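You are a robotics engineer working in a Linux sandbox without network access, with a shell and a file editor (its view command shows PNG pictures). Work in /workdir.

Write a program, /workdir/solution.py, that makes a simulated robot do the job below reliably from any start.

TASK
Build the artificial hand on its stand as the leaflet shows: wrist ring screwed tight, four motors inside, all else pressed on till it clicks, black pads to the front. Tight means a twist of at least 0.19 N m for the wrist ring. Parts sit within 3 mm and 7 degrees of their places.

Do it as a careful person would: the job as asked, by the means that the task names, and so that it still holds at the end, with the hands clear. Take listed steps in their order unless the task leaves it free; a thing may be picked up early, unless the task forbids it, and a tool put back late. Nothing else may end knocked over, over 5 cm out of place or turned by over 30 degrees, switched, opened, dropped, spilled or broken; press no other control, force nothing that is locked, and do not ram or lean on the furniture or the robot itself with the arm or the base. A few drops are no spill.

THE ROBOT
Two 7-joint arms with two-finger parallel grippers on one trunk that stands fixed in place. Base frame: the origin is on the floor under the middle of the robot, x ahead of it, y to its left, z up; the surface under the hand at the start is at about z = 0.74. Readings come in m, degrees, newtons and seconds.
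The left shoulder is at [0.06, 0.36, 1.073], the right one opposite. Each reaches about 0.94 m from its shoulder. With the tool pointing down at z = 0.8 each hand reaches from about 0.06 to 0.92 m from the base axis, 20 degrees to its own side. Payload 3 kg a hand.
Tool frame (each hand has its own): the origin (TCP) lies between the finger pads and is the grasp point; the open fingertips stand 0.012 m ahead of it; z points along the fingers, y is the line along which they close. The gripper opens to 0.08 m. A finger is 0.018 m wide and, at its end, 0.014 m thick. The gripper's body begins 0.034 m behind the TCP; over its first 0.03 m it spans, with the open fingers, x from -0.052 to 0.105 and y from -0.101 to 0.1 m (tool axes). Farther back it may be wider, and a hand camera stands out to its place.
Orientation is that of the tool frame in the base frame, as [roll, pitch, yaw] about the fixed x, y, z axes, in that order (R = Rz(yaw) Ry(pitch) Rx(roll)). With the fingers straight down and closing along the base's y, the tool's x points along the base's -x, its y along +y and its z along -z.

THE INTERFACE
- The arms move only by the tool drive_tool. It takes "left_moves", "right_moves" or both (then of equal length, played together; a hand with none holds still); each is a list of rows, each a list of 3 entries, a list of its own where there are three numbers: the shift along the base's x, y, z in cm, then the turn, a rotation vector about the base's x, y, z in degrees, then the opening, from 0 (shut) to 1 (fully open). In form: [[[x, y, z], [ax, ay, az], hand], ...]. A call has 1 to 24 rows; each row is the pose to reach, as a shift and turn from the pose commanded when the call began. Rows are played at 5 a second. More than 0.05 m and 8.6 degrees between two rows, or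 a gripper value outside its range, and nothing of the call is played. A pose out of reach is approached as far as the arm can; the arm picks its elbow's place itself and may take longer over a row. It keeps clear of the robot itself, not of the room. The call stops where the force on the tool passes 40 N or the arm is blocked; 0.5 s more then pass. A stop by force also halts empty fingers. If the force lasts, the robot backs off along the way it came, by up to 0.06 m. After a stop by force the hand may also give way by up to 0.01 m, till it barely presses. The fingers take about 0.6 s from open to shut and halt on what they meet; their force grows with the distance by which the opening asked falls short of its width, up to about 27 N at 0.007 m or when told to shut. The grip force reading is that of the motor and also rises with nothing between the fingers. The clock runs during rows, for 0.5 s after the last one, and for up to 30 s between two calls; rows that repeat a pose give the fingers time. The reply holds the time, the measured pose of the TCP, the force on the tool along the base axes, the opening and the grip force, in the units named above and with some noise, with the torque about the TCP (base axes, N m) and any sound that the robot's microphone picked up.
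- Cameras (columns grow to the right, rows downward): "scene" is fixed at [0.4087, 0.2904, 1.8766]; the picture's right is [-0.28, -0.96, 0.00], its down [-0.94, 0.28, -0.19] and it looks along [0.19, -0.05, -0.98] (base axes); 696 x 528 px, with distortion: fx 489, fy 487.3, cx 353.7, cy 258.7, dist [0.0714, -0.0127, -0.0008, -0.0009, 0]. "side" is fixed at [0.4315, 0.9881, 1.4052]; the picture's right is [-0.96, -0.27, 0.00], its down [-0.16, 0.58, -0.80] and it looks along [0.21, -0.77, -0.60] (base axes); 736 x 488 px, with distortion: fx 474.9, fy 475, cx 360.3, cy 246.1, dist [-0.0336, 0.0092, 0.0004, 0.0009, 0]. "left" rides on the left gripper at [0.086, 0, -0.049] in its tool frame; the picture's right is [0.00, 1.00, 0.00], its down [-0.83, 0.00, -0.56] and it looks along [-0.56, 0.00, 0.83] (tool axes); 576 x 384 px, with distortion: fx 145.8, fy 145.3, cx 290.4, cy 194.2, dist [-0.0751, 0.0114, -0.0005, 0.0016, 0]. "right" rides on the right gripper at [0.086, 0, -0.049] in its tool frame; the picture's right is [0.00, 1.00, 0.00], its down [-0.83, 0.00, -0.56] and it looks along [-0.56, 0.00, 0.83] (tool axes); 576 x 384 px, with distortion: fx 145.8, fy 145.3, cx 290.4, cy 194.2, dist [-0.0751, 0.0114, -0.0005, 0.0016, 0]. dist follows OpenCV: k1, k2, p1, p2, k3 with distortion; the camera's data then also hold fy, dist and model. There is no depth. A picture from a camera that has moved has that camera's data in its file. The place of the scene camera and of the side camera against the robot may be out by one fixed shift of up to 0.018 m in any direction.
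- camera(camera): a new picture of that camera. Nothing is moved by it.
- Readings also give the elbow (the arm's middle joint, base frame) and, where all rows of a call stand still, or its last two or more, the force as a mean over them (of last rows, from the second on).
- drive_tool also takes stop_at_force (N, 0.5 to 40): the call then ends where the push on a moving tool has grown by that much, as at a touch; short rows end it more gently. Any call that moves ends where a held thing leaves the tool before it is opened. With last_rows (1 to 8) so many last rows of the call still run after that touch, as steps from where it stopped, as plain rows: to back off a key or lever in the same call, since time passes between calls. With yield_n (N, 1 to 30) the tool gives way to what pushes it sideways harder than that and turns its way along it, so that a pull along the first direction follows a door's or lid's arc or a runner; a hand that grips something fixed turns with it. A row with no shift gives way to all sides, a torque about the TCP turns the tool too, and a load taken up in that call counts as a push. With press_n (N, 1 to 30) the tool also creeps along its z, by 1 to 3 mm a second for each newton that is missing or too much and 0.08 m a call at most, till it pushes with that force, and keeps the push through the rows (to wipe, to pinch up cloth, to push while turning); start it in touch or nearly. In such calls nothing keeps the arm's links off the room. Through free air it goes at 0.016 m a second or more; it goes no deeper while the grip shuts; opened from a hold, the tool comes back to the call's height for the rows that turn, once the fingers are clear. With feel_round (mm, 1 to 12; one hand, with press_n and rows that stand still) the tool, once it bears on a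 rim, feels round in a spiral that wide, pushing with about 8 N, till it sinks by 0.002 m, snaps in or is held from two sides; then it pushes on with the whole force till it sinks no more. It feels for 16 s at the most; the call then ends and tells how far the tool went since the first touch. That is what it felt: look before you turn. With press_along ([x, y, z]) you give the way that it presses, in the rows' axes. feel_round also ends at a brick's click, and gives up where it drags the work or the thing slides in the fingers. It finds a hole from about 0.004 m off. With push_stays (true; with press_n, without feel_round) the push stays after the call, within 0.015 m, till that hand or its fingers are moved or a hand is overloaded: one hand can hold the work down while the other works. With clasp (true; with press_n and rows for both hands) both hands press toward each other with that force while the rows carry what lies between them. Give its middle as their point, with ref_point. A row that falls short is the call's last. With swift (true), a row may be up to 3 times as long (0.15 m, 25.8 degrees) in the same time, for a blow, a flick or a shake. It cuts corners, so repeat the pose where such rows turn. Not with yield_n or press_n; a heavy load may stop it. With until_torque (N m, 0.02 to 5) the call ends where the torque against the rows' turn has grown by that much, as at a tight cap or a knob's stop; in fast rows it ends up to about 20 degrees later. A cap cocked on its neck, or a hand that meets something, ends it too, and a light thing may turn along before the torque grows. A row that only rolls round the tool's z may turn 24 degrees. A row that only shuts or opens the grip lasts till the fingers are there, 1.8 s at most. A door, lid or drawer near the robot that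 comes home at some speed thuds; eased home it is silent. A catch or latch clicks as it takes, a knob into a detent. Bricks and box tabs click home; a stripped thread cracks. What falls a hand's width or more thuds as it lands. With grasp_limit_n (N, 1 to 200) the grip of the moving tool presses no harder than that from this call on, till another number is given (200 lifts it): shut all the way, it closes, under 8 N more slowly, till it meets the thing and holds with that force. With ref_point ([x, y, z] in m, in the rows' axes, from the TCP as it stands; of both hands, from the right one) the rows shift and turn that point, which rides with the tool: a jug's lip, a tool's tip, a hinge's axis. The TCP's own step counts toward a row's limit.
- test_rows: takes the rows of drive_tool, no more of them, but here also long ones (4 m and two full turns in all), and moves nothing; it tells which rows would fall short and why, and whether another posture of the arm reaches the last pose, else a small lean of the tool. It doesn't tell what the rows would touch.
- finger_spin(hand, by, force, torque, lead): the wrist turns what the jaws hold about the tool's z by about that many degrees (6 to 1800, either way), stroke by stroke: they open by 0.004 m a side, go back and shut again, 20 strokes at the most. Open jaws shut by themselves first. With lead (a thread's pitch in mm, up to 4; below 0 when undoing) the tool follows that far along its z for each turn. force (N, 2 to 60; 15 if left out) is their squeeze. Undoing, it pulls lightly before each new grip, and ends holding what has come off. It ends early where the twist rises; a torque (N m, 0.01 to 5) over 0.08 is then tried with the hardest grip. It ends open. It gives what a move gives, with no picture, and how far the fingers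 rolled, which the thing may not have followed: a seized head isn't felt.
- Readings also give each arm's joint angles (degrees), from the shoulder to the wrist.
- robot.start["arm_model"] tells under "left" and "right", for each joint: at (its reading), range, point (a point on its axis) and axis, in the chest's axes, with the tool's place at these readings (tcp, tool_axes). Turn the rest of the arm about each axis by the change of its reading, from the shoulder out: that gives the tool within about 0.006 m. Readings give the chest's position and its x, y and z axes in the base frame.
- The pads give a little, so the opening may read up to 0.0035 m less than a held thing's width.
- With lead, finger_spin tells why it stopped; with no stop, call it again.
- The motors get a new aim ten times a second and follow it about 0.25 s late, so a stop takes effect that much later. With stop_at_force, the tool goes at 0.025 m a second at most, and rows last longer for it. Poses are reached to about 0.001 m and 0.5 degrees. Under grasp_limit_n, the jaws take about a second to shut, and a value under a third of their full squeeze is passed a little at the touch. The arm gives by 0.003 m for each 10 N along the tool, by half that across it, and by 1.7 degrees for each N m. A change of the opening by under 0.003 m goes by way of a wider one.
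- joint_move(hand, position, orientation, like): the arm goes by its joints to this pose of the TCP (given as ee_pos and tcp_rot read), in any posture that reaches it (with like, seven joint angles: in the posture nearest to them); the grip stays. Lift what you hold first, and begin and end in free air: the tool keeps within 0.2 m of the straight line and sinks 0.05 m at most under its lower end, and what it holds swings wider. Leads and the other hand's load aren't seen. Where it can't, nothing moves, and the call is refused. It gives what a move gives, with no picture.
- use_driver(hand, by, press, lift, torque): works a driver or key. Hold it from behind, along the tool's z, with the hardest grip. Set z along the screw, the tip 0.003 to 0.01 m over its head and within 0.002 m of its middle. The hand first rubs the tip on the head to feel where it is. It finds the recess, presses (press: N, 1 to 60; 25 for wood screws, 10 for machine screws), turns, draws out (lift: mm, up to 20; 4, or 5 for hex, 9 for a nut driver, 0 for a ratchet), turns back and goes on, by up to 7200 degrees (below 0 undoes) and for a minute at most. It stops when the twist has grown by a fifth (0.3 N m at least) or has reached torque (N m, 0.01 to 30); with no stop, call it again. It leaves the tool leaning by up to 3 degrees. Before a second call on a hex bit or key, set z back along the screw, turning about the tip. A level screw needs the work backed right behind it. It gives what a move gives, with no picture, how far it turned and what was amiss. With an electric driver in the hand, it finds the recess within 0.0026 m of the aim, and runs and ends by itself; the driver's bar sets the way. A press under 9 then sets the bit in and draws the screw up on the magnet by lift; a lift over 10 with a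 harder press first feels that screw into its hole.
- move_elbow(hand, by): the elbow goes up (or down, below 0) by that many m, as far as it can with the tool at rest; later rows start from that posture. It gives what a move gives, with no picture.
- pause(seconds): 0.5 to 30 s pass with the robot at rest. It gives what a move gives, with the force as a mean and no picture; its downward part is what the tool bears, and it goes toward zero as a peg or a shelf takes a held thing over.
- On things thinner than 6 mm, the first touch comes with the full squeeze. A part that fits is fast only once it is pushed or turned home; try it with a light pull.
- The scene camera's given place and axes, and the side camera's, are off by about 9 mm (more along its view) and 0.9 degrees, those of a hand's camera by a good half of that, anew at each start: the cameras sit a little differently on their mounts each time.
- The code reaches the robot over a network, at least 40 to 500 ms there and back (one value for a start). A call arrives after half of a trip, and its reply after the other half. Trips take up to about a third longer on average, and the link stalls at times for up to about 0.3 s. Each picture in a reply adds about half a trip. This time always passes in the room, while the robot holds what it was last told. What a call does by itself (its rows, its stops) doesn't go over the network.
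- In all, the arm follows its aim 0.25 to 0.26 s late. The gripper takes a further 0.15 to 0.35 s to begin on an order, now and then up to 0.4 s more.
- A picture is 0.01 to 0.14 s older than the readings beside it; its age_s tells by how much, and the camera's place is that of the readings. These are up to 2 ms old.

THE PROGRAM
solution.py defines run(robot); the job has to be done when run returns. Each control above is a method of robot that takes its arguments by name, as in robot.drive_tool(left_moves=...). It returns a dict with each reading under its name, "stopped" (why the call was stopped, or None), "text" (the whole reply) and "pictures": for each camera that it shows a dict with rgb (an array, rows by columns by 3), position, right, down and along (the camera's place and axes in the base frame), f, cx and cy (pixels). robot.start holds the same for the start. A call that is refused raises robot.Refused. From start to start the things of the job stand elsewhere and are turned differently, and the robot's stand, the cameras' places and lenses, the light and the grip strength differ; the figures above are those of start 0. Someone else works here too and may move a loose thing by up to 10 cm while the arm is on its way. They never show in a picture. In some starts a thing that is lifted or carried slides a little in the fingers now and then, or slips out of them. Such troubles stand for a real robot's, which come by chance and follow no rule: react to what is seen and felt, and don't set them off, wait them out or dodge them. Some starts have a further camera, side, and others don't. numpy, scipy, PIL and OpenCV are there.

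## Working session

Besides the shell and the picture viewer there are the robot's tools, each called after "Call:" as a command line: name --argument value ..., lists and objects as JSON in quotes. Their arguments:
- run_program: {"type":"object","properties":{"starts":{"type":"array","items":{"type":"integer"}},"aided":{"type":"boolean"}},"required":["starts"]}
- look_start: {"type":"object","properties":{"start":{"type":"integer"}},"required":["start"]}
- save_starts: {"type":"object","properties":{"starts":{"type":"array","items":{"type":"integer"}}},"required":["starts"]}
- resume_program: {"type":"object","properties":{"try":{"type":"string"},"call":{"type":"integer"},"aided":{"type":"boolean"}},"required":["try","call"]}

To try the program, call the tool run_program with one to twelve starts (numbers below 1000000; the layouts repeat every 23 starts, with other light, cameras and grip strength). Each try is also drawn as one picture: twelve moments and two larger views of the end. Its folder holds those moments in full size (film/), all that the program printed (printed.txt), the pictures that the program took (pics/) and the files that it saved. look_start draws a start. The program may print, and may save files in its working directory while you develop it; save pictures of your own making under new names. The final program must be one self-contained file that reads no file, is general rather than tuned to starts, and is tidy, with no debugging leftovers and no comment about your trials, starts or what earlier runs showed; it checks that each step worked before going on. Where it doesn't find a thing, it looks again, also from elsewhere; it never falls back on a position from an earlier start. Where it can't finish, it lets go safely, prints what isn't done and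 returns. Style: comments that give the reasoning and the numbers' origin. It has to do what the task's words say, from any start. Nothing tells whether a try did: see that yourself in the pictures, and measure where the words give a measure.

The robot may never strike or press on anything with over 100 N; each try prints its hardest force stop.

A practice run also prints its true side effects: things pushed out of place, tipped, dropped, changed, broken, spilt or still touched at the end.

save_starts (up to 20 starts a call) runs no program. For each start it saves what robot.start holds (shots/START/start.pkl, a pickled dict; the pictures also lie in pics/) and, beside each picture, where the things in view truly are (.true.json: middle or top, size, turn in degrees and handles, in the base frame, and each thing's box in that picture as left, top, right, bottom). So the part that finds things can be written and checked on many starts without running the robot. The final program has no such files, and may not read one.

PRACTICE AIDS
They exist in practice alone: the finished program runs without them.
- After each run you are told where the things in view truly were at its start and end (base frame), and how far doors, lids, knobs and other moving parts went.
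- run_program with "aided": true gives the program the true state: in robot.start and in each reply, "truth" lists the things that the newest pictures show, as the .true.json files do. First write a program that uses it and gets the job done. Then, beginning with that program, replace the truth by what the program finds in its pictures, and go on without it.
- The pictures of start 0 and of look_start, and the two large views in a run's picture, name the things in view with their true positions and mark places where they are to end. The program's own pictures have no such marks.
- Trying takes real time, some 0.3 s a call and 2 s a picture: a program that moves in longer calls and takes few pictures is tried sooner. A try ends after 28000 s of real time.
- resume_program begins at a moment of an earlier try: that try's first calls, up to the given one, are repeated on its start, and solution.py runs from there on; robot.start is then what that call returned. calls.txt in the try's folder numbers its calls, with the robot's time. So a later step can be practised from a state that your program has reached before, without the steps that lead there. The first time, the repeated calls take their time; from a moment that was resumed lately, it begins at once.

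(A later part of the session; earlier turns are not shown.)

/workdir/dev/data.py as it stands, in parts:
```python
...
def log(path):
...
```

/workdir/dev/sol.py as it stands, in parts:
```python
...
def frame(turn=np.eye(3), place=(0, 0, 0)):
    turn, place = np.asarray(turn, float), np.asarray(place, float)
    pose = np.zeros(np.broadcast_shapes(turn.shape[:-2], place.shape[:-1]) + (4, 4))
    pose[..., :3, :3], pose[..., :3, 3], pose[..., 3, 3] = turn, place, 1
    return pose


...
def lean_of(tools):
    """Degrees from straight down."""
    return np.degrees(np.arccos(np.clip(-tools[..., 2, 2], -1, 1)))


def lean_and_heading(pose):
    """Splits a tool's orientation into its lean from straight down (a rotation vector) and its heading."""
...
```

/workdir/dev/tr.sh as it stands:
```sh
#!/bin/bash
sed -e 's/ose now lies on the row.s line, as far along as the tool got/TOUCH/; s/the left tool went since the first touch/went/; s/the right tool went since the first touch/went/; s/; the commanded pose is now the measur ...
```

```bash
cd /workdir/dev; export OMP_NUM_THREADS=1; python slides.py 026 023 022 2>&1 | cut -c1-260; ./tr.sh 026_start46 | tail -n +1 | sed -n 55,140p
```

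```text
s/022_start2 117 drive {'press_n': 5, 'feel_round': 4} left finger motor [-1.5 -0.2 18.3] 10 -> [-2.7  0.2 18.4] 4 tool lean 10 None
s/022_start2 149 drive {'press_n': 5, 'feel_round': 4} left finger motor [ 9.2 -0.1 18.7] 10 -> [10.9 -0.1 19.4] 1 tool lean 9 stopped in row 4 (left hand): it sank and bears again, or is
s/022_start2 178 drive {'press_n': 5, 'feel_round': 4} left finger motor [-0.5  0.4 20. ] 10 -> [-1.4  0.5 18.5] 14 tool lean 10 stopped in row 4 (left hand): it sank and bears again, or is
s/022_start2 184 drive {'press_n': 5, 'feel_round': 4} left finger motor [-0.9  0.8 18.6] 14 -> [ 0.1 -0.5 19.3] 10 tool lean 11 stopped in row 4 (left hand): it sank and bears again, or is
s/022_start2 190 drive {'press_n': 5, 'feel_round': 4} left finger motor [-0.3  0.1 18.4] 11 -> [ 0.1  0.5 18.2] 5 tool lean 10 stopped in row 4 (left hand): it sank and bears again, or is
s/022_start2 224 drive {'press_n': 5, 'feel_round': 4} left finger motor [-0.6  0.6 19.2] 11 -> [ 0.1 -0.2 18.5] 5 tool lean 11 stopped in row 4 (left hand): it sank and bears again, or is
s/022_start2 258 drive {'press_n': 5, 'feel_round': 4} left finger motor [-0.7  0.4 17.8] 9 -> [-2.6 -0.1 18.6] 4 tool lean 9 None
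s/022_start2 264 drive {'press_n': 5, 'feel_round': 4} left finger motor [-1.9 -0.5 18.6] 5 -> [-1.3  0.3 17.9] 8 tool lean 9 None
s/022_start2 270 drive {'press_n': 5, 'feel_round': 4} left finger motor [-1.7  0.6 18.8] 8 -> [-2.1 -0.5 17.9] 3 tool lean 9 stopped in row 4 (left hand): it sank and bears again, or is
s/022_start2 290 drive {'press_n': 5, 'feel_round': 4} left finger motor [ 2.7  0.  18.7] 0 -> [ 2.3 -0.4 18. ] 3 tool lean 1 stopped in row 4 (left hand): it sank and bears again, or is
s/022_start2 364 drive {} left knuckle bar [25.1  0.1 27.8] 0 -> [26.3  0.1 18.5] 0 tool lean 9 None
s/022_start2 365 drive {'stop_at_force': 3} left knuckle bar [26.3  0.1 18.5] 0 -> [25.9  0.2 14.9] 0 tool lean 9 stopped in row 3 (left hand): the force on the tool changed 
s/022_start2 376 drive {} left thumb link [-1.1 -0.3  8.1] 0 -> [-0.4 -0.4  7.5] 30 tool lean 11 None
s/022_start2 377 drive {} left thumb link [-0.4 -0.4  7.5] 30 -> [-0.7  0.5  7.3] 1 tool lean 20 None
s/022_start2 550 drive {} left fingertip [-0.8  0.7 13.4] 1 -> [ 0.1  0.3 12.9] 25 tool lean 3 None
s/022_start2 551 drive {} left fingertip [ 0.1  0.3 12.9] 25 -> [-0.5  0.8 13. ] 1 tool lean 22 None
s/022_start2 248
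/023_start27 202 drive {} left knuckle bar [-32.1   1.3  11.4] 0 -> [-31.    0.1   2.9] 0 tool lean 0 None
/023_start27 203 drive {'stop_at_force': 3} left knuckle bar [-31.    0.1   2.9] 0 -> [-30.   -0.1  -1.9] 0 tool lean 0 stopped in row 3 (left hand): the force on the tool changed 
/023_start27 232 drive {'stop_at_force': 3} right thumb link [-1.7  3.3 43.8] 0 -> [-3.2  2.7 32.7] 0 tool lean 7 stopped in row 4 (right hand): the force on the tool changed
/023_start27 285 drive {} left finger link [-3.  -0.2 10.2] 90 -> [-3.4 -0.2  9.8] 12 tool lean 58 None
/023_start27 150
/023_start28 86 drive {} left knuckle bar [2.6 0.  2.5] 0 -> [ 2.2 -0.8  3.1] 31 tool lean 3 None
/023_start28 87 drive {} left knuckle bar [ 2.2 -0.8  3.1] 31 -> [2.4 0.1 2.1] 0 tool lean 30 None
/023_start28 204 drive {} left knuckle bar [-30.4   1.7  24.2] 0 -> [-29.1   1.1  15.9] 0 tool lean 10 None
/023_start28 215 drive {} left thumb link [-12.6   0.2  23.8] 1 -> [-12.9   0.4  24. ] 29 tool lean 10 None
/023_start28 216 drive {} left thumb link [-12.9   0.4  24. ] 29 -> [-12.9   0.4  23.8] 1 tool lean 20 None
/023_start28 220 drive {'press_n': 5, 'feel_round': 4} left thumb link [-13.4   0.5  24.2] 1 -> [-11.4  -0.3  25.4] 4 tool lean 19 None
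/023_start28 272 drive {} left finger link [-1.4 -0.1 12.7] 0 -> [-0.6  0.5 12.6] 22 tool lean 5 None
/023_start28 273 drive {} left finger link [-0.6  0.5 12.6] 22 -> [-1.3  0.5 12.5] 0 tool lean 20 None
/023_start28 146
/023_start33 216 drive {} left knuckle bar [-31.8  -0.8  10.6] 0 -> [-31.4   0.7   3.4] 0 tool lean 0 None
/023_start33 217 drive {'stop_at_force': 3} left knuckle bar [-31.4   0.7   3.4] 0 -> [-29.7   0.6  -2.2] 0 tool lean 0 stopped in row 3 (left hand): the force on the tool changed 
/023_start33 260 drive {'press_n': 5, 'feel_round': 4} right thumb link [-1.9  3.2 42.6] 0 -> [-1.8  3.7 33. ] 0 tool lean 8 stopped in row 4 (right hand): it sank and bears again, or i
/023_start33 132
/026_start26 0
/026_start29 273 drive {} left knuckle bar [-32.7  -1.2   7. ] 0 -> [-30.1  -1.    1.5] 0 tool lean 5 None
/026_start29 274 drive {'stop_at_force': 3} left knuckle bar [-30.1  -1.    1.5] 0 -> [-28.4  -0.5  -4.7] 0 tool lean 5 stopped in row 4 (left hand): the force on the tool changed 
/026_start29 379 drive {} left finger link [ 1.9  0.7 15.1] 90 -> [ 1.4  0.2 15.5] 1 tool lean 40 None
/026_start29 477 drive {} left fingertip [ 4.4 -1.6 18.5] 90 -> [ 4.3 -0.9 18.1] 2 tool lean 41 None
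/026_start29 165
/026_start32 169 drive {} left knuckle bar [29.4 -1.2 21.2] 0 -> [29.9 -0.3 16.2] 0 tool lean 5 None
/026_start32 248 drive {} left finger link [-0.5  0.3 11.3] 90 -> [-0.7  0.4 12.1] 68 tool lean 45 None
/026_start32 249 drive {} left finger link [-0.7  0.4 12.1] 68 -> [-0.9 -0.1 11.7] 0 tool lean 60 None
/026_start32 134
/026_start36 67 drive {} right fingertip [ 1.7 -0.6 12.5] 8 -> [ 2.  -0.  13.3] 3 tool lean 30 None
/026_start36 204 drive {} left knuckle bar [-30.3   0.7  10.7] 0 -> [-31.    1.2   2.9] 0 tool lean 0 None
/026_start36 205 drive {'stop_at_force': 3} left knuckle bar [-31.    1.2   2.9] 0 -> [-29.1   0.9  -2. ] 0 tool lean 0 stopped in row 3 (left hand): the force on the tool changed 
/026_start36 234 drive {'press_n': 5, 'feel_round': 4} right thumb link [-1.5  3.  43.3] 0 -> [-0.2  2.7 33.2] 0 tool lean 9 stopped in row 4 (right hand): it sank and bears again, or i
/026_start36 318 drive {} left finger link [-2.1 -0.3 13.7] 90 -> [-2.2  0.  13.1] 71 tool lean 36 None
/026_start36 319 drive {} left finger link [-2.2  0.  13.1] 71 -> [-1.   0.1 13.8] 0 tool lean 60 None
/026_start36 152
/026_start38 0
/026_start40 8
/026_start41 202 drive {} left knuckle bar [32.  -0.1 22.4] 0 -> [31.8  0.6 15.4] 0 tool lean 0 None
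/026_start41 273 drive {'press_n': 5, 'feel_round': 4} left thumb link [ 5.9 -2.  41.4] 0 -> [ 6.6 -2.2 32.6] 0 tool lean 6 stopped in row 4 (left hand): it sank and bears again, or is
/026_start41 347 drive {} left finger link [-4.3  0.1 12.4] 90 -> [-4.4 -0.6 12.5] 62 tool lean 47 None
/026_start41 348 drive {} left finger link [-4.4 -0.6 12.5] 62 -> [-4.7 -0.1 12.2] 1 tool lean 60 None
/026_start41 159
/026_start46 214 drive {} left knuckle bar [31.9 -1.1 22.4] 0 -> [31.6  0.8 15.5] 0 tool lean 0 None
/026_start46 215 drive {'stop_at_force': 3} left knuckle bar [31.6  0.8 15.5] 0 -> [31.7  0.7 11.1] 0 tool lean 0 stopped in row 3 (left hand): the force on the tool changed 
/026_start46 249 drive {} left finger link [ 1.2 -0.4  1.7] 0 -> [ 1.5 -0.1 13.1] 2 tool lean 0 None
/026_start46 250 drive {} left finger link [ 1.5 -0.1 13.1] 2 -> [ 4.9  0.5 15.4] 16 tool lean 1 None
/026_start46 113
 150 436.9 MOVE l motor [0.666 0.646 0.757] z0 pick -16/0 o12 put -75/0 o12 tcp[-0. -0. 36.] w12 c2.6 -> [0.76 0.099 0.849]
 152 442.9 confirm moved [ 0.1 -0.4 0. 0. 0. 0.6] E [ 0.2 -0.6 0. ] yaw -17.0 tilt 0.0/0
 154 446.6 {'sf': 4} pos [666.3 645.5 775.4] F [0.5, -0.4, -0.7] w 24.2 
 156 449.7 picked w 10.7
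 158 454.9 held moved [ 0. 0. 0.1 -0. 0. 0. ] E [-0.3 -0.4 0.2] yaw -152.6 tilt 0.2/0 | plan E [-0.3 -0.4 0.1] yaw -152.6 tilt 0.2/0
 160 459.7 {'sf': 3} pos [760.1 99.6 885. ] F [0.2, 1.4, -0.1] w 11.0 TOUCH 
 160 459.7 touch - home [-0.1 0.2 0.7] home [760.2 99.4 884.3]
 161 461.4 {'press_n': 4} pos [760.3 99.5 884.9] F [-0.4, 0.9, 3.3] [-0.97, 0.61, 3.41] w 11.0 
 163 464.5 let go E [ 0.1 -0.5 0. ] yaw -151.8 tilt 0.0/0
 163 464.5 MOVE l motor [0.748 0.421 0.759] z0 pick -46/0 o12 put -75/0 o12 tcp[-0. -0. 36.] w12 c2.6 -> [0.76 0.12 0.849]
 165 468.9 confirm moved [-0.1 0.9 0. 0. -0. 0. ] E [ 0.3 -0.7 -0.3] yaw -40.9 tilt 0.0/0
 167 472.7 {'sf': 4} pos [748.1 420.7 777.6] F [0.1, 0.5, 0.1] w 24.0 
 169 475.8 picked w 10.9
 171 479.6 held moved [ 0.1 0. 0. -0. 0. 0. ] E [-0.2 -1.5 -0.3] yaw -38.6 tilt 0.2/0 | plan E [-0.2 -1.5 -0.3] yaw -38.6 tilt 0.1/0
 173 483.5 {'sf': 3} pos [760.5 120.9 906.6] F [0.2, -0.7, 1.3] w 10.9 TOUCH 
 173 483.5 touch - home [ 0.5 -0. 21.7] home [760. 120.9 884.9]
 174 488.5 {'press_n': 5, 'feel_round': 4} pos [760.5 120.4 885.2] F [-0.7, 0.4, 0.6] [-0.63, -0.42, 1.79] w 10.9 d from two sides [('went', [-0.0002, 0.0, -0.0211])]
 175 490.2 {'press_n': 4} pos [760.6 120.3 885.1] F [-1.4, -0.1, 4.0] [-1.04, 0.38, 3.59] w 10.9 
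 177 493.3 let go E [ 0.1 -0.5 0. ] yaw -38.8 tilt 0.0/0
 177 493.3 MOVE l motor [0.739 0.329 0.757] z0 pick -55/0 o12 put -75/0 o12 tcp[-0. -0. 36.] w12 c2.6 -> [0.76 0.141 0.849]
 179 496.9 confirm moved [ 2. 1. 0. 0. 0. -0.1] E [ 1.7 -2.5 -2. ] yaw 25.2 tilt 0.0/0
 181 500.8 {'sf': 4} pos [740.7 327.7 776. ] F [0.2, 1.2, 0.6] w 23.4 
 183 503.9 picked w 10.8
 185 507.5 held moved [ 0.1 0.1 0.3 -0. 0. 0. ] E [ 0.9 -1.9 -1.8] yaw -49.8 tilt 0.4/1 | plan E [ 1. -1.8 -2.1] yaw -49.8 tilt 0.4/1
 187 511.3 {'sf': 3} pos [759.6 141.5 905.2] F [0.0, 0.5, -0.8] w 10.8 TOUCH 
 187 511.3 touch - home [-0.4 -0.2 20.5] home [760. 141.7 884.7]
 188 517.8 {'press_n': 5, 'feel_round': 4} pos [760.1 139.6 883.7] F [0.2, 0.1, 0.1] [0.2, -0.01, 2.72] w 10.7 d from two sides [('went', [0.0002, -0.0022, -0.0215])]
 189 519.6 {'press_n': 4} pos [760.1 139.5 883.6] F [-0.7, 0.8, 3.5] [-0.8, 0.6, 2.81] w 10.7 
 190 521.0 {} pos [760. 139.4 883.7] F [-0.4, 0.6, 1.1] [-1.58, 0.89, 5.19] w 23.7 after the stop) 
 191 522.5 let go E [ 1. -0.5 0. ] yaw -49.8 tilt 0.0/0
 191 522.5 MOVE l knuckle bar [ 0.73 -0.09 0.758] z0 pick 150/10 o12 put -90/10 o12 tcp[ 1. -1. 15.] w32 c1.3 -> [0.76 0.11 0.871]
 194 529.4 confirm moved [-1.5 0.9 0. 0. 0. -0.3] E [-0.1 -0.6 0.3] yaw -0.3 tilt 0.0/0
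 196 534.0 {'sf': 4} pos [729.8 -91.2 756. ] F [0.4, -0.4, -0.8] w 44.6 
 198 537.4 picked w 32.6
 200 542.2 held moved [ 0.1 0.1 0.4 -0. 0.1 -0.1] E [ 0.5 -0.4 -0. ] yaw -0.3 tilt 0.3/1 | plan E [ 0.4 -0.3 -0.4] yaw -0.2 tilt 0.2/1
 202 546.3 {'sf': 3} pos [758.9 109.4 888.2] F [0.3, -0.9, 1.6] w 32.6 TOUCH 
 202 546.3 touch - home [0.2 0.4 1.6] home [758.7 109. 886.6]
 203 548.1 {'press_n': 10} pos [758.6 109. 887.4] F [-1.2, -0.5, 8.3] [-1.09, -0.49, 6.85] w 32.6 snap
 205 552.0 let go E [ 0.7 -0. -0.7] yaw 0.2 tilt 0.0/0
 205 552.0 MOVE l battery [0.63 0.03 0.762] z0 pick -120/0 o12 put 0/0 o12 tcp[ 0. -3. 50.] w32 c1.8 -> [0.786 0.11 0.834]
 207 555.6 confirm moved [-0.3 -0.5 0. 0. 0. 0.5] 
 209 559.6 {'sf': 4} pos [628.3 26.4 790.5] F [-0.5, -0.4, -0.7] w 44.5 
 211 562.7 picked w 32.1
 213 568.1 held moved [ 0.1 -0. 1. 0. -0. -0. ] | plan 
 215 572.0 {'sf': 3} pos [789.7 109.4 901. ] F [-0.5, -0.5, -0.9] w 32.1 TOUCH 
 215 572.0 touch - home [ 0.1 -0.6 18. ] home [789.6 110. 883. ]
 216 575.7 {'press_n': 5, 'feel_round': 4} pos [789. 110.2 882.6] F [0.1, 0.4, -0.6] [-0.52, 0.24, 0.9] w 32.1 d from two sides snap [('went', [-0.0004, 0.0003, -0.0007])]
 218 578.8 let go 
 218 578.8 MOVE l thumb link [0.843 0.352 0.762] z0 pick -147/5 o12 put -90/5 o12 tcp[10. -1. 39.] w22 c2.3 -> [0.757 0.052 0.828]
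 221 586.3 confirm moved [-0.3 0.1 0. 0. 0. -0.8] E [ 0.8 0.4 -0.1] yaw 0.1 tilt 0.0/0
 223 590.4 {'sf': 4} pos [838.8 349.5 779.1] F [-0.6, 0.6, 0.4] w 34.4 
 225 593.4 picked w 22.0
 227 597.7 held moved [ 0. 0.2 -0. -0.1 -0. 0. ] E [0.5 0.5 0.4] yaw 0.0 tilt 0.2/0 | plan E [0.3 0.5 0.4] yaw 0.0 tilt 0.1/0
 229 601.8 {'sf': 3} pos [756.7 41.3 868.7] F [0.1, 0.0, -1.6] w 22.0 TOUCH snap
 229 601.8 touch - home [0.2 0.2 1.1] home [756.5 41.1 867.6]
 231 604.9 let go E [-0.3 0.1 -0.6] yaw 0.2 tilt 0.0/0
 231 604.9 MOVE l thumb tip [ 0.546 -0.166 0.758] z0 pick 15/5 o17 put -90/5 o17 tcp[ 0. -2. 21.] w22 c1.0 -> [0.757 0.04 0.862]
 233 609.8 confirm moved [-0.9 1.1 0. -0. -0. -1.6] 
 235 614.2 {'sf': 4} pos [ 545. -164.8 761.1] F [0.1, 0.2, 0.2] w 38.5 
 237 617.2 picked w 23.2
 239 621.4 held moved [ 0.2 0.3 0.6 -0.1 -0. 0. ] | plan 
 241 625.3 {'sf': 3} pos [755.5 39.4 884.4] F [3.4, -0.6, -2.7] w 22.7 TOUCH snap
 241 625.3 touch - home [ 0.6 -0. 1.9] home [754.9 39.4 882.5]
 243 628.9 let go 
 243 628.9 MOVE l finger link [0.599 0.529 0.775] z0 pick -94/0 o12 put 0/0 o12 tcp[ 0. 0. 27.] w18 c0.5 -> [0.76 0.078 0.895]
 245 634.4 confirm moved [ 0. -0.3 0. -0. -0. 1.2] E [ 0.1 -0.4 -0.1] yaw 0.3 tilt 0.0/0
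 247 639.3 {'sf': 4} pos [599.4 528.8 776.6] F [0.6, 0.4, 0.4] w 29.7 
 249 642.4 picked w 17.8
 251 647.3 held moved [ -0. 0.1 -15.4 0. 0.2 -0.1] E [ 4.1 -0.5 -0.8] yaw 0.9 tilt 1.0/16 | plan E [ 4.2 -0.6 14.6] yaw 1.0 tilt 0.9/16
 253 651.3 {'sf': 3} pos [762.2 79. 948.5] F [0.7, -0.2, 0.7] w 17.3 TOUCH 
 253 651.3 touch - home [ 2.1 0.4 11.6] home [760.1 78.6 936.9]
 254 659.0 {'press_n': 5, 'feel_round': 4} pos [756.6 77.1 938.3] F [-0.3, -0.4, 1.5] [-0.59, 0.33, 4.0] w 17.3 d from two sides [('went', [-0.0057, -0.0015, -0.0097])]
 255 660.8 {'press_n': 10} pos [756.7 77. 938. ] F [-2.7, 1.5, 9.6] [-2.1, 1.25, 7.84] w 17.3 
 256 662.5 {'press_n': 16} pos [756.8 76.9 937.9] F [-5.1, 2.5, 15.5] [-4.39, 2.1, 14.31] w 17.3 
 257 664.2 {'press_n': 22} pos [756.9 76.9 937.8] F [-7.4, 2.6, 22.5] [-6.54, 3.29, 20.63] w 17.3 
 260 668.1 held moved [ 0. -0.1 -0.3 -0. 0. -0. ] E [ 4.7 -0.3 -1.1] yaw 0.2 tilt 0.1/17 | plan E [ 4.9 -0.3 -0.8] yaw 0.2 tilt 0.1/17
 262 672.0 {'sf': 3} pos [759.6 78.1 947.8] F [0.2, -0.3, 1.6] w 17.3 TOUCH 
 262 672.0 touch - home [-0.6 -0.5 10.6] home [760.2 78.6 937.2]
 263 676.2 {'press_n': 5, 'feel_round': 4} pos [756.9 78. 938.6] F [0.2, 0.3, 0.7] [-2.04, -0.17, 3.15] w 17.3 d from two sides [('went', [-0.0025, -0.0002, -0.0091])]
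 264 678.0 {'press_n': 10} pos [756.9 77.7 938.3] F [-2.5, 1.3, 9.8] [-2.82, 1.21, 8.35] w 17.3 
 265 679.7 {'press_n': 16} pos [757. 77.5 938.2] F [-5.2, 2.1, 15.7] [-4.62, 2.15, 14.61] w 17.3 
 266 681.5 {'press_n': 22} pos [757. 77.4 937.7] F [-6.8, 3.6, 22.6] [-6.69, 2.94, 20.49] w 17.3 
 267 683.0 !! press_on the finger link did not go home
 269 690.8 held moved [-0.1 -0.2 -0.1 -0. 0.1 -0. ] E [ 1.4 -3.6 -1.2] yaw 0.2 tilt 0.1/16 | plan E [ 1.5 -3.8 -1.1] yaw 0.2 tilt 0.1/16
 271 694.9 {'sf': 2} pos [630.9 68.9 783.2] F [0.2, 0.3, 0.8] w 17.3 TOUCH 
 274 699.1 let go E [ 27. -47. 15.] yaw -2.0 tilt 0.0/90
```

```bash
cd /workdir/dev; ./tr.sh 026_start46 | sed -n 140,220p; cat ../runs/026_start46/printed.txt | head -40
```

```text
 274 699.1 let go E [ 27. -47. 15.] yaw -2.0 tilt 0.0/90
 274 699.1 MOVE l finger link [0.63 0.07 0.765] z0 pick -60/0 o12 put 0/0 o12 tcp[ 0. 0. 27.] w18 c0.5 -> [0.76 0.078 0.895]
 276 701.1 moved: [('fingertip', array([ 0.71 , -0.01 , 0.762])), ('finger link', array([0.617, 0.083, 0.765]))]
 276 701.1 !! confirm the finger link is not where it was
 276 701.1 !! pick the finger link is not where it was
 286 729.8 moved: [('finger link', array([0.68 , 0.325, 0.765]))]
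 286 729.8 search found [('finger link', [0.603, 0.117, 0.75], '?'), ('fingertip', [0.681, 0.292, 0.751], '?')] missing ['finger link']
 295 760.3 search found [('finger link', [0.713, -0.009, 0.765], '')] missing
 311 809.7 {} pos [681. 289.6 788.6] F [1.2, 0.1, -1.1] w 79.7 [('left hand out of reach, approached as far as the arm can', 'row 17 (row 17: joint 1, 7 at its end (1 is at the shoulder); short by 0.0
 312 809.7 search found [('finger link', [0.603, 0.117, 0.75], '?'), ('fingertip', [0.682, 0.292, 0.751], '?')] missing
 312 809.7 MOVE l finger link [0.559 0.586 0.765] z0 pick 47/0 o12 put 0/0 o12 tcp[ 0. 0. 27.] w18 c0.5 -> [0.76 0.078 0.895]
 314 820.6 confirm moved [ 0. 0.5 0. 0. -0. -0.2] E [ 0.2 -0.1 0. ] yaw 0.7 tilt 0.0/0
 316 825.3 {'sf': 4} pos [560.3 586.3 767.3] F [1.1, 0.4, -0.6] w 30.3 
 318 828.8 picked w 17.4
 319 831.4 {} pos [636.5 388.2 797. ] F [0.7, -2.4, -0.9] w 0.1 ng left the tool 
 319 831.4 !! lower_onto the finger link slipped out
 319 831.4 !! press_on the finger link slipped out
 328 854.7 search found [('finger link', [0.636, 0.457, 0.758], '?')] missing
 335 876.4 search found [('finger link', [0.635, 0.457, 0.759], '?')] missing
 335 876.4 MOVE l finger link [0.554 0.415 0.765] z0 pick -18/0 o12 put -180/0 o12 tcp[-0. -0. 27.] w18 c0.6 -> [0.76 0.078 0.895]
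 338 886.6 confirm moved [0.4 0. 0. 0. 0. 0.8] E [-0.3 -0.2 0. ] yaw -0.1 tilt 0.0/0
 340 891.3 {'sf': 4} pos [552.3 416.1 767.8] F [-0.9, -0.3, -0.5] w 29.5 
 342 894.4 picked w 17.6
 345 901.5 held moved [ 0.1 -0.1 -0.2 -0.1 0.1 0. ] E [-0.4 -0.3 -0.2] yaw -0.1 tilt 0.1/0 | plan E [-0.3 -0.2 -0. ] yaw -0.1 tilt 0.1/0
 347 905.6 {'sf': 3} pos [760.9 78.3 923.6] F [0.2, -0.5, -1.7] w 17.6 TOUCH snap
 347 905.6 touch - home [-0. -0.3 0.8] home [760.9 78.6 922.8]
 349 908.7 let go E [ 0.4 0.5 -0.2] yaw 0.2 tilt 0.0/0
 349 908.7 MOVE l finger link [ 0.713 -0.009 0.765] z0 pick -92/5 o12 put -90/5 o8 tcp[-0. -1. 27.] w20 c3.4 -> [0.76 0.099 0.898]
 350 911.1 {} pos [760.6 78.9 966.3] F [-0.4, -0.3, 0.4] w 31.5 [('left hand out of reach, approached as far as the arm can', 'row 3 (row 3: joint 1 at its end (1 is at the shoulder); short by 0.009 m
 350 911.1 !! pick the left arm fell short
 350 911.1 MOVE l finger link [ 0.713 -0.009 0.765] z0 pick -92/5 o12 put -90/5 o8 tcp[-0. -1. 27.] w20 c7.4 -> [0.76 0.099 0.898]
 351 912.5 {} pos [759.1 76.9 967.1] F [0.2, -0.1, -0.2] w 31.5 [('left hand out of reach, approached as far as the arm can', 'row 1 (row 1: joint 1 at its end (1 is at the shoulder); short by 0.006 m
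 351 912.5 !! pick the left arm fell short
 351 912.5 MOVE l finger link [ 0.713 -0.009 0.765] z0 pick -92/5 o12 put -90/5 o8 tcp[-0. -1. 27.] w20 c11.4 -> [0.76 0.099 0.898]
 352 913.8 {} pos [758.1 75.2 967.1] F [0.6, 0.0, -0.7] w 31.5 [('left hand out of reach, approached as far as the arm can', 'row 1 (row 1: joint 1 at its end (1 is at the shoulder); short by 0.005 m 
 352 913.8 !! pick the left arm fell short
 352 913.8 MOVE l finger link [ 0.713 -0.009 0.765] z0 pick -92/5 o12 put -90/5 o8 tcp[-0. -1. 27.] w20 c15.4 -> [0.76 0.099 0.898]
 353 915.2 {} pos [755.9 73. 966.9] F [0.2, -0.4, 0.1] w 31.5 [('left hand out of reach, approached as far as the arm can', 'row 1 (row 1: joint 1 at its end (1 is at the shoulder); short by 0.006 m a
 353 915.2 !! pick the left arm fell short
 353 915.2 MOVE l finger link [ 0.713 -0.009 0.765] z0 pick -92/5 o12 put -90/5 o8 tcp[-0. -1. 27.] w20 c19.4 -> [0.76 0.099 0.898]
 354 916.6 {} pos [754.2 72.4 967. ] F [-0.8, -0.4, 0.5] w 31.5 [('left hand out of reach, approached as far as the arm can', 'row 1 (row 1: joint 1 at its end (1 is at the shoulder); short by 0.006 m
 354 916.6 !! pick the left arm fell short
 354 916.6 MOVE l finger link [ 0.713 -0.009 0.765] z0 pick -92/5 o12 put -90/5 o8 tcp[-0. -1. 27.] w20 c23.4 -> [0.76 0.099 0.898]
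 355 918.0 {} pos [753. 70.2 966.7] F [1.3, 0.5, 0.3] w 31.5 [('left hand out of reach, approached as far as the arm can', 'row 1 (row 1: joint 1 at its end (1 is at the shoulder); short by 0.007 m an
 355 918.0 !! pick the left arm fell short
 355 918.0 MOVE l finger link [ 0.713 -0.009 0.765] z0 pick -92/5 o12 put -90/5 o8 tcp[-0. -1. 27.] w20 c27.4 -> [0.76 0.099 0.898]
 356 919.7 {} pos [752.5 68.5 966.9] F [-0.5, 0.5, -0.3] w 31.5 [('left hand out of reach, approached as far as the arm can', 'row 1 (row 1: joint 1 at its end (1 is at the shoulder); short by 0.007 m
 356 919.7 !! pick the left arm fell short
finger link: the finger link did not go home
finger link: the finger link is not where it was
finger link: the finger link slipped out
finger link: the left arm fell short
finger link: the left arm fell short
finger link: the left arm fell short
finger link: the left arm fell short
finger link: the left arm fell short
finger link: the left arm fell short
finger link: the left arm fell short
Giving up: the finger link could not be fitted
Not done: finger link, finger link, finger link, fingertip, fingertip, fingertip, fingertip
real s 1697 cpu 125 robot s 925.1 calls 357
```

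```bash
cd /workdir/dev; cat data.py show.py det.py; ls cache | head -50; du -sh ../runs; df -h /workdir | tail -1
```

```text
import sys,glob,pickle; sys.path.insert(0,'/workdir/dev')
import numpy as np, cv2
from sheet import sheet
def log(path):
    out=[]
    with open(path if path.endswith('.pkl') else path+'/log.pkl','rb') as f:
        while True:
            try:
                out.append(pickle.load(f))
                for p in (out[-1][2].get('pictures') or {}).values():
                    if p['rgb'].ndim<3: p['rgb']=cv2.imdecode(p['rgb'],1)
            except (EOFError,pickle.UnpicklingError): return out
import sol, time
from sol import *
np.set_printoptions(precision=4,suppress=True,linewidth=200)
RUNS={int(p.split('start')[-1]):p for p in sorted(glob.glob('/workdir/runs/01[789]_start*'))}
class Replay:
    class Refused(Exception): pass
    def __init__(s,L): s.L=L; s.start=L[0][2]; s.i=1
    def camera(s,camera): return s.L[s.i][2]
def survey(st):
    L=log(RUNS[st]); R=Replay(L); link=Link(R); arms={s:Arm(link,s) for s in('left','right')}; cams={s:Camera(a) for s,a in arms.items()}; V=[]; truth=None
    for i,(n,k,r) in enumerate(L):
        if 'left_ee_pos' in r: link.readings=r
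        if n=='camera' and k['camera'] in cams: R.i=i; V.append(cams[k['camera']].shoot())
        if n=='camera' and k['camera']=='scene': truth=r['truth']
    return link,arms,cams,V,truth
def vec(M): return np.round(np.r_[M[:3,3]*1e3,np.degrees(rotation_vector(M[:3,:3]))],2)
SH={'finger motor':MOTOR,'wrist ring':RING,'hand palm':PALM,'knuckle bar':BAR,'finger link':LINK,'fingertip':TIP,'thumb link':THUMB_LINK}
def calibrated(st):
    link,arms,cams,V,truth=survey(st); c=pickle.load(open('/workdir/dev/cal.pkl','rb'))[st]
    for cam,e in zip(cams.values(),c['err']): cam.error=e
    return link,arms,cams,V,truth,c
def scatter(sets,xr,yr,size=480,tag=''):
    im=np.full((size,size,3),255,np.uint8)
    for x in np.linspace(*xr,8)[1:-1]: u=int((x-xr[0])/(xr[1]-xr[0])*size); im[:,u]=225; cv2.putText(im,'%.2f'%x,(u-14,size-4),0,0.35,(0,0,0),1)
    for y in np.linspace(*yr,8)[1:-1]: v=int((yr[1]-y)/(yr[1]-yr[0])*size); im[v]=225; cv2.putText(im,'%.2f'%y,(2,v),0,0.35,(0,0,0),1)
    for x,y,c in sets:
        u=((x-xr[0])/(xr[1]-xr[0])*size).astype(int); v=((yr[1]-y)/(yr[1]-yr[0])*size).astype(int); ok=(u>=0)&(v>=0)&(u<size)&(v<size); im[v[ok],u[ok]]=c
    cv2.putText(im,tag,(50,14),0,0.5,(0,0,0),1); return im
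def overlay(view,items,centre=None,size=200,radius=None,dots=True):
    "items: (shape,pose)"
    sh,P=items[0] if items else (None,None); c=carry(P,sh.middle[None])[0] if centre is None else np.array(centre); r=radius or sh.radius*1.25
    eye=view.pose[:3,3]; z=unit(c-eye); x=unit(np.cross(z,[0,0,1.]) if abs(z[2])<0.995 else -view.pose[:3,0]); y=np.cross(z,x); g=np.linspace(-r,r,size)
    X=c+g[None,:,None]*x+g[:,None,None]*y; uv=view.camera.project(carry(inverse(view.pose),X)).astype(np.float32)
    im=cv2.remap(view.rgb,uv[...,0],uv[...,1],cv2.INTER_CUBIC); im=np.clip(255*(im/255.)**0.7,0,255).astype(np.uint8)
    for sh,P in items if dots else ():
        pts=carry(P,sh.outline(carry(inverse(P),eye[None])[0],r/22)[0]); d=pts-eye; q=eye+d*(np.linalg.norm(c-eye)/(d@z))[:,None]-c
        for u,v in zip((q@x/r+1)*(size-1)/2,(q@y/r+1)*(size-1)/2): cv2.circle(im,(int(u*8),int(v*8)),5,(0,255,0),-1,cv2.LINE_AA,3)
    return im
from det import *
def views_at(V,c,n=6):
    r=[]
    for i,v in enumerate(V):
        _,sp,seen=v.locate(np.array(c)[None])
        if seen[0]: r.append((sp[0],i))
    return sorted(r)[:n]
def show(cases,name='a.png',n=7,size=150,radius=0.04):
    ims=[]
    for st,c in cases:
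        link,arms,cams,V,sc=cached(st); row=[]
        for sp,i in views_at(V,c,n):
            im=overlay(V[i],[(t.shape,t.pose) for t in sc.things[1:] if np.linalg.norm(t.middle-c)<0.03],centre=c,size=size,radius=radius); cv2.putText(im,f'{st} v{i} {sp:.2f}',(2,12),0,0.4,(255,255,0),1); row.append(im)
        ims+=row+[np.zeros((size,size,3),np.uint8)]*(n-len(row))
    sheet(ims,n,name)
if __name__=='__main__': show(eval(sys.argv[1]))
from data import *
TN={'finger motor':'motor','hand palm':'palm','thumb end':'thumb tip'}
def errors(things,truth):
    out=[]; used=set()
    for t in truth:
        n=TN.get(t['name'],t['name']); c=[x for x in things if x.kind.name==n]
        if not c: out.append(f'MISSING {n}'); continue
        x=min(c,key=lambda x:np.linalg.norm(x.middle-t['centre'])); d=(x.middle-t['centre'])*1e3
        tilt=np.degrees(np.arccos(np.clip(x.pose[2,2],-1,1))); dy=wrap(np.degrees(np.arctan2(x.pose[1,0],x.pose[0,0]))-t['yaw']) if len(x.kind.twins)==1 and tilt<20 else 0
        if np.abs(d).max()>2 or abs(dy)>4 or abs(tilt-t['tilt'])>4: out.append(f"{n} {t['centre']} d{d.round(1)} yaw{dy:.0f} tilt{tilt:.0f}/{t['tilt']}")
    for k in KINDS.values():
        if sum(x.kind is k for x in things)!=k.count: out.append(f'COUNT {k.name}')
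    return out
def detect(st):
    link,arms,cams,V,truth=survey(st); sc=Scene(); sc.take_stock(list(cams.values()),V); sc.face_stand(sc.of_kind('stand')[0]); sc.moved=sc.drop_moved(V)
    out=dict(err=[c.error for c in cams.values()],col=[c.table_colour for c in cams.values()],things=[(t.kind.name,t.pose,[V.index(v) for v in t.views]) for t in sc.things[1:]],leaf=(sc.things[0].shape.pieces[0]/MM,sc.things[0].pose),maps=(sc.beyond,sc.top,sc.floor))
    pickle.dump(out,open(f'/workdir/dev/cache/{st}.pkl','wb'))
    return sc,truth
def cached(st):
    link,arms,cams,V,truth=survey(st); c=pickle.load(open(f'/workdir/dev/cache/{st}.pkl','rb')); sc=Scene()
    for cam,e,col in zip(cams.values(),c['err'],c['col']): cam.error=e; cam.table_colour=col
    sc.things=[Thing(Kind('leaflet',Shape([('any',c['leaf'][0])]),rests=np.eye(4)[None]),c['leaf'][1])]+[Thing(KINDS[n],P,[V[i] for i in vi]) for n,P,vi in c['things']]
    sc.beyond,sc.top,sc.floor=c['maps']
    return link,arms,cams,V,sc
if __name__=='__main__':
    for st in map(int,sys.argv[1:]):
        t0=time.time(); sc,truth=detect(st); T=sc.things[1:]
        S=sc.of_kind('stand')[0].pose
        print(st,round(time.time()-t0),'s stand',(S[:2,3]*1e3).round(1),np.degrees(np.arctan2(S[1,0],S[0,0])).round(1),'doubt',[t.kind.name for t in T if t.doubtful],'moved',[t.kind.name for t in sc.moved],errors(T,truth),flush=True)
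0.pkl
1.pkl
10.pkl
11.pkl
12.pkl
13.pkl
14.pkl
15.pkl
16.pkl
17.pkl
18.pkl
19.pkl
2.pkl
20.pkl
21.pkl
22.pkl
3.pkl
4.pkl
5.pkl
6.pkl
7.pkl
8.pkl
9.pkl
1.3G	../runs
/dev/vda        252G  2.8G   79G   4% /
```

```bash
cd /workdir/dev; export OMP_NUM_THREADS=1; cat > t.py <<'E'
from data import *
L=log('/workdir/runs/026_start46'); print(np.array(L[0][2]['arm_model']['left']['range']))
for i,(n,k,r) in enumerate(L):
    if n=='drive_tool' and 'left_moves' in k and (i>270 or i%12==0) and len(k['left_moves'])>3:
        T=frame(Rotation.from_euler('xyz', r['left_tcp_rot'], degrees=True).as_matrix(), r['left_ee_pos'])
        print(i,len(k['left_moves']),(T[:3,3]*1e3).round(),'%.0f/%.0f'%(lean_and_heading(T)[1],lean_of(T)),np.round(r['left_joint angles']).astype(int),np.round(r['left_elbow'],2),[str(r[x])[:200] for x in r if 'reach' in x],str(r['stopped'])[:200] if r['stopped'] else '')
for p in sorted(glob.glob('/workdir/runs/02[36]_*')):
    L=log(p)
    for h in('left','right'):
        J=np.array([r[h+'_joint angles'] for n,k,r in L if h+'_joint angles' in r]); print(p[-8:],h,J.min(0).round().astype(int),J.max(0).round().astype(int))
E
python t.py | cut -c1-330
```

```text
[[-164.  164.]
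 [ -99.   99.]
 [-164.  164.]
 [   6.  174.]
 [-164.  164.]
 [ -33.  179.]
 [-209.  119.]]
24 8 [600. 440. 875.] -20/0 [  0  17  -8 128   4  34 -31] [0.23 0.37 1.35] [] 
36 9 [740. 441. 876.] 25/5 [  4  36 -11  99   7  41  14] [0.31 0.36 1.28] [] 
48 16 [770. 221. 875.] -90/5 [  4  45  10  81 -14  56 -70] [0.34 0.32 1.24] [] 
72 20 [ 382.  479. 1050.] -0/0 [  4 -39 -23 156 -16  62  -7] [-0.08  0.4   1.36] [] 
108 4 [592. 129. 756.] -80/0 [ 42  39 -17 117  23  27 -73] [0.27 0.21 1.27] [] 
120 11 [782. 102. 797.] 160/0 [   4   65   27   63  -28   59 -169] [0.38 0.31 1.14] [] 
192 12 [741.  -5. 865.] -160/6 [  11   54   26   72  -25   53 -120] [0.35 0.27 1.2 ] [] 
216 4 [789. 110. 883.] 0/0 [19 54 -1 64  1 63 19] [0.35 0.26 1.19] [] stopped in row 4 (left hand): it sank and bears again, or is held from two sides; the commanded pose is now the measured one
264 4 [757.  78. 938.] 0/1 [21 46  1 69  0 66 22] [0.33 0.26 1.23] [] 
271 6 [631.  69. 783.] -60/0 [ 17  41  10 105 -12  35 -26] [0.32 0.27 1.26] [] stopped in row 6 (left hand): the force on the tool changed by as much as was asked; the commanded pose now lies on the row's line, as far along as the tool got
277 18 [631.  83. 848.] -180/0 [  -6   38   34  107  -29   44 -136] [0.31 0.34 1.28] [] 
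279 16 [615.  97. 846.] -80/0 [ 10  31  16 113 -13  38 -46] [0.28 0.3  1.31] [] 
281 16 [604.  78. 846.] 20/0 [ 29  29  -2 113   2  37  46] [0.26 0.25 1.31] [] 
283 17 [ 381.  480. 1048.] 0/0 [  4 -39 -23 156 -16  62  -6] [-0.08  0.4   1.36] [] 
294 21 [668. 172. 892.] -120/20 [  28   32  -17  101   33   59 -128] [0.28 0.27 1.3 ] [] 
296 11 [595. 113. 793.] -160/20 [  30   39  -10  104   24   55 -155] [0.29 0.24 1.27] [] 
298 19 [610. 113. 794.] -40/20 [ 46  36 -16 120  66  13 -70] [0.25 0.2  1.28] [] 
300 18 [ 379.  480. 1050.] -0/0 [ 20 -46 -38 155 -28  67   3] [-0.09  0.47  1.34] [] 
306 12 [567. 358. 898.] -89/13 [ 115  -28 -116  128  -22   52  -75] [0.21 0.5  1.33] [] 
307 12 [675. 288. 794.] -140/20 [ 138  -62 -126   95  -38   64 -116] [0.33 0.51 1.18] [] 
309 19 [688. 289. 794.] -20/20 [ 139  -50 -136  113  -73   22   33] [0.31 0.5  1.23] [] 
311 19 [681. 290. 789.] 96/1 [ 163  -41 -157  109  -25   35  119] [0.32 0.4  1.26] ['row 17 (row 17: joint 1, 7 at its end (1 is at the shoulder); short by 0.001 m and 4.0 degrees)'] 
313 17 [559. 586. 813.] 47/0 [ 112  -35 -138  125  -42   35   51] [0.2  0.55 1.3 ] [] 
316 8 [560. 586. 767.] 47/0 [ 116  -41 -143  122  -47   32   54] [0.21 0.57 1.27] [] 
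319 21 [636. 388. 797.] 29/0 [ 132  -43 -135  117  -48   40   57] [0.28 0.51 1.27] [] stopped in row 8 (left hand): the held thing left the tool; the commanded pose is now the measured one
320 18 [636. 392. 836.] -82/10 [ 123  -53 -118  110  -55   65  -50] [0.27 0.55 1.23] [] 
321 18 [639. 387. 874.] 160/20 [ 123  -65 -106  100  -61   91 -166] [0.29 0.56 1.19] [] 
323 13 [647. 398. 841.] -140/0 [ 113  -61 -110  114  -68   62 -104] [0.25 0.6  1.2 ] [] 
325 16 [626. 396. 840.] -40/0 [ 116  -48 -118  119  -58   51   -7] [0.24 0.56 1.26] [] 
327 16 [629. 377. 842.] 60/0 [ 128  -38 -130  120  -44   43   87] [0.26 0.51 1.29] [] 
329 15 [630. 421. 835.] -48/12 [ 111  -59 -114  112  -52   60  -26] [0.23 0.6  1.21] [] 
330 15 [632. 450. 802.] -120/20 [ 107  -75 -109  105  -58   70 -100] [0.22 0.64 1.13] [] 
332 19 [643. 459. 802.] -0/20 [ 111  -52 -126  121  -86   28   45] [0.22 0.59 1.23] [] 
334 16 [636. 453. 788.] 100/0 [ 133  -41 -143  116  -42   37  119] [0.27 0.52 1.27] [] 
336 12 [589. 432. 834.] 34/0 [ 115  -37 -125  127  -49   41   59] [0.22 0.54 1.3 ] [] 
337 11 [553. 416. 814.] -18/0 [ 109  -42 -120  133  -60   41   16] [0.2  0.57 1.28] [] 
340 8 [552. 416. 768.] -17/0 [ 114  -46 -127  130  -67   39   21] [0.23 0.57 1.26] [] 
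343 13 [676. 216. 877.] -113/0 [ 136  -59 -110  104  -62   66  -65] [0.32 0.5  1.21] [] 
344 13 [761.  80. 944.] 180/0 [ 164  -75 -100   65  -73   88 -133] [0.38 0.37 1.14] [] 
347 4 [761.  78. 924.] -180/0 [ 163  -76 -101   66  -73   86 -132] [0.38 0.37 1.13] [] stopped in row 4 (left hand): the force on the tool changed by as much as was asked; the commanded pose now lies on the row's line, as far along as the tool got
350 21 [761.  79. 966.] -179/0 [ 164  -79  -92   64  -79   93 -132] [0.38 0.37 1.13] ['row 3 (row 3: joint 1 at its end (1 is at the shoulder); short by 0.009 m and 7.0 degrees)'] 
351 19 [759.  77. 967.] -175/0 [ 164  -78  -92   64  -79   93 -128] [0.38 0.37 1.13] ['row 1 (row 1: joint 1 at its end (1 is at the shoulder); short by 0.006 m and 3.0 degrees)'] 
352 19 [758.  75. 967.] -172/0 [ 164  -78  -92   63  -79   94 -124] [0.38 0.37 1.14] ['row 1 (row 1: joint 1 at its end (1 is at the shoulder); short by 0.005 m and 3.0 degrees)'] 
353 18 [756.  73. 967.] -168/0 [ 164  -78  -92   64  -78   94 -120] [0.38 0.37 1.14] ['row 1 (row 1: joint 1 at its end (1 is at the shoulder); short by 0.006 m and 3.0 degrees)'] 
354 18 [754.  72. 967.] -164/1 [ 164  -78  -92   65  -78   93 -116] [0.38 0.37 1.14] ['row 1 (row 1: joint 1 at its end (1 is at the shoulder); short by 0.006 m and 3.0 degrees)'] 
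355 17 [753.  70. 967.] -161/1 [ 164  -78  -93   65  -78   93 -113] [0.38 0.37 1.14] ['row 1 (row 1: joint 1 at its end (1 is at the shoulder); short by 0.007 m and 5.0 degrees)'] 
356 17 [752.  68. 967.] -160/1 [ 164  -78  -93   65  -78   93 -111] [0.38 0.37 1.14] ['row 1 (row 1: joint 1 at its end (1 is at the shoulder); short by 0.007 m and 5.0 degrees)'] 
357 22 [ 378.  479. 1050.] 0/0 [ 54 -80 -58 150 -57  96  30] [-0.06  0.65  1.17] [] 
_start27 left [ -47  -40  -26   43 -134   18 -193] [ 34  80  55 156  21  79 104]
_start27 right [ -48  -40   -7   50  -50    3 -144] [ 37  77  58 156  18  70 104]
_start28 left [ -32  -42  -33   40  -42   17 -197] [ 56  78  36 156  42  85 102]
_start28 right [-142  -38   -5   46  -55   31 -143] [ 35  75 129 156  17  80 104]
_start33 left [ -32  -42  -46   52  -42   12 -198] [ 64  72  28 156  50  71  99]
_start33 right [ -39  -54  -53   51  -43   27 -148] [ 77  69  30 156  31  73 104]
_start26 left [ -31  -37  -18   56  -40   17 -173] [ 34  65  30 156  19  65  80]
_start26 right [ -44  -38   -4   79  -44   31 -143] [ 34  53  32 155  16  68 106]
_start29 left [ -51  -41  -26   38 -116    5 -185] [ 38  81  62 156  61  77  96]
_start29 right [-144  -42   -5   43  -66   26 -143] [ 35  82 130 156  22  79 104]
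_start32 left [ -39  -36 -127   52  -45  -10 -199] [ 98  91  32 156 164  93 103]
_start32 right [ -42  -39   -4   80  -44   31 -143] [ 35  53  31 156  16  66 104]
_start36 left [ -40  -43  -33   42  -39   12 -186] [ 35  81  46 157  88  88  94]
_start36 right [ -60  -44   -6   49  -48   22 -143] [ 36  79  59 156  27  66 104]
_start38 left [ -32  -39  -24   50  -42   16 -159] [ 33  76  33 156  14  63  97]
_start38 right [ -23  -37  -22   80  -30   30 -149] [ 50  50  22 156  30  60  98]
_start40 left [ -38  -42  -49   39  -41   14 -185] [ 34  75  28 156  41  69  93]
_start40 right [ -44  -39   -3   79  -45   31 -142] [ 33  53  35 155  16  63 106]
_start41 left [-127  -71  -66   40  -50  -25 -185] [ 57  89 134 156  50  92  80]
_start41 right [-132  -65  -20   54  -50   14 -164] [ 34  78 144 156  49  66 105]
_start46 left [ -30  -80 -157   40  -86   13 -185] [164  81  34 156  66  96 119]
_start46 right [-131  -64   -4   54  -44   31 -144] [ 34  75 142 156  70  85 105]
```

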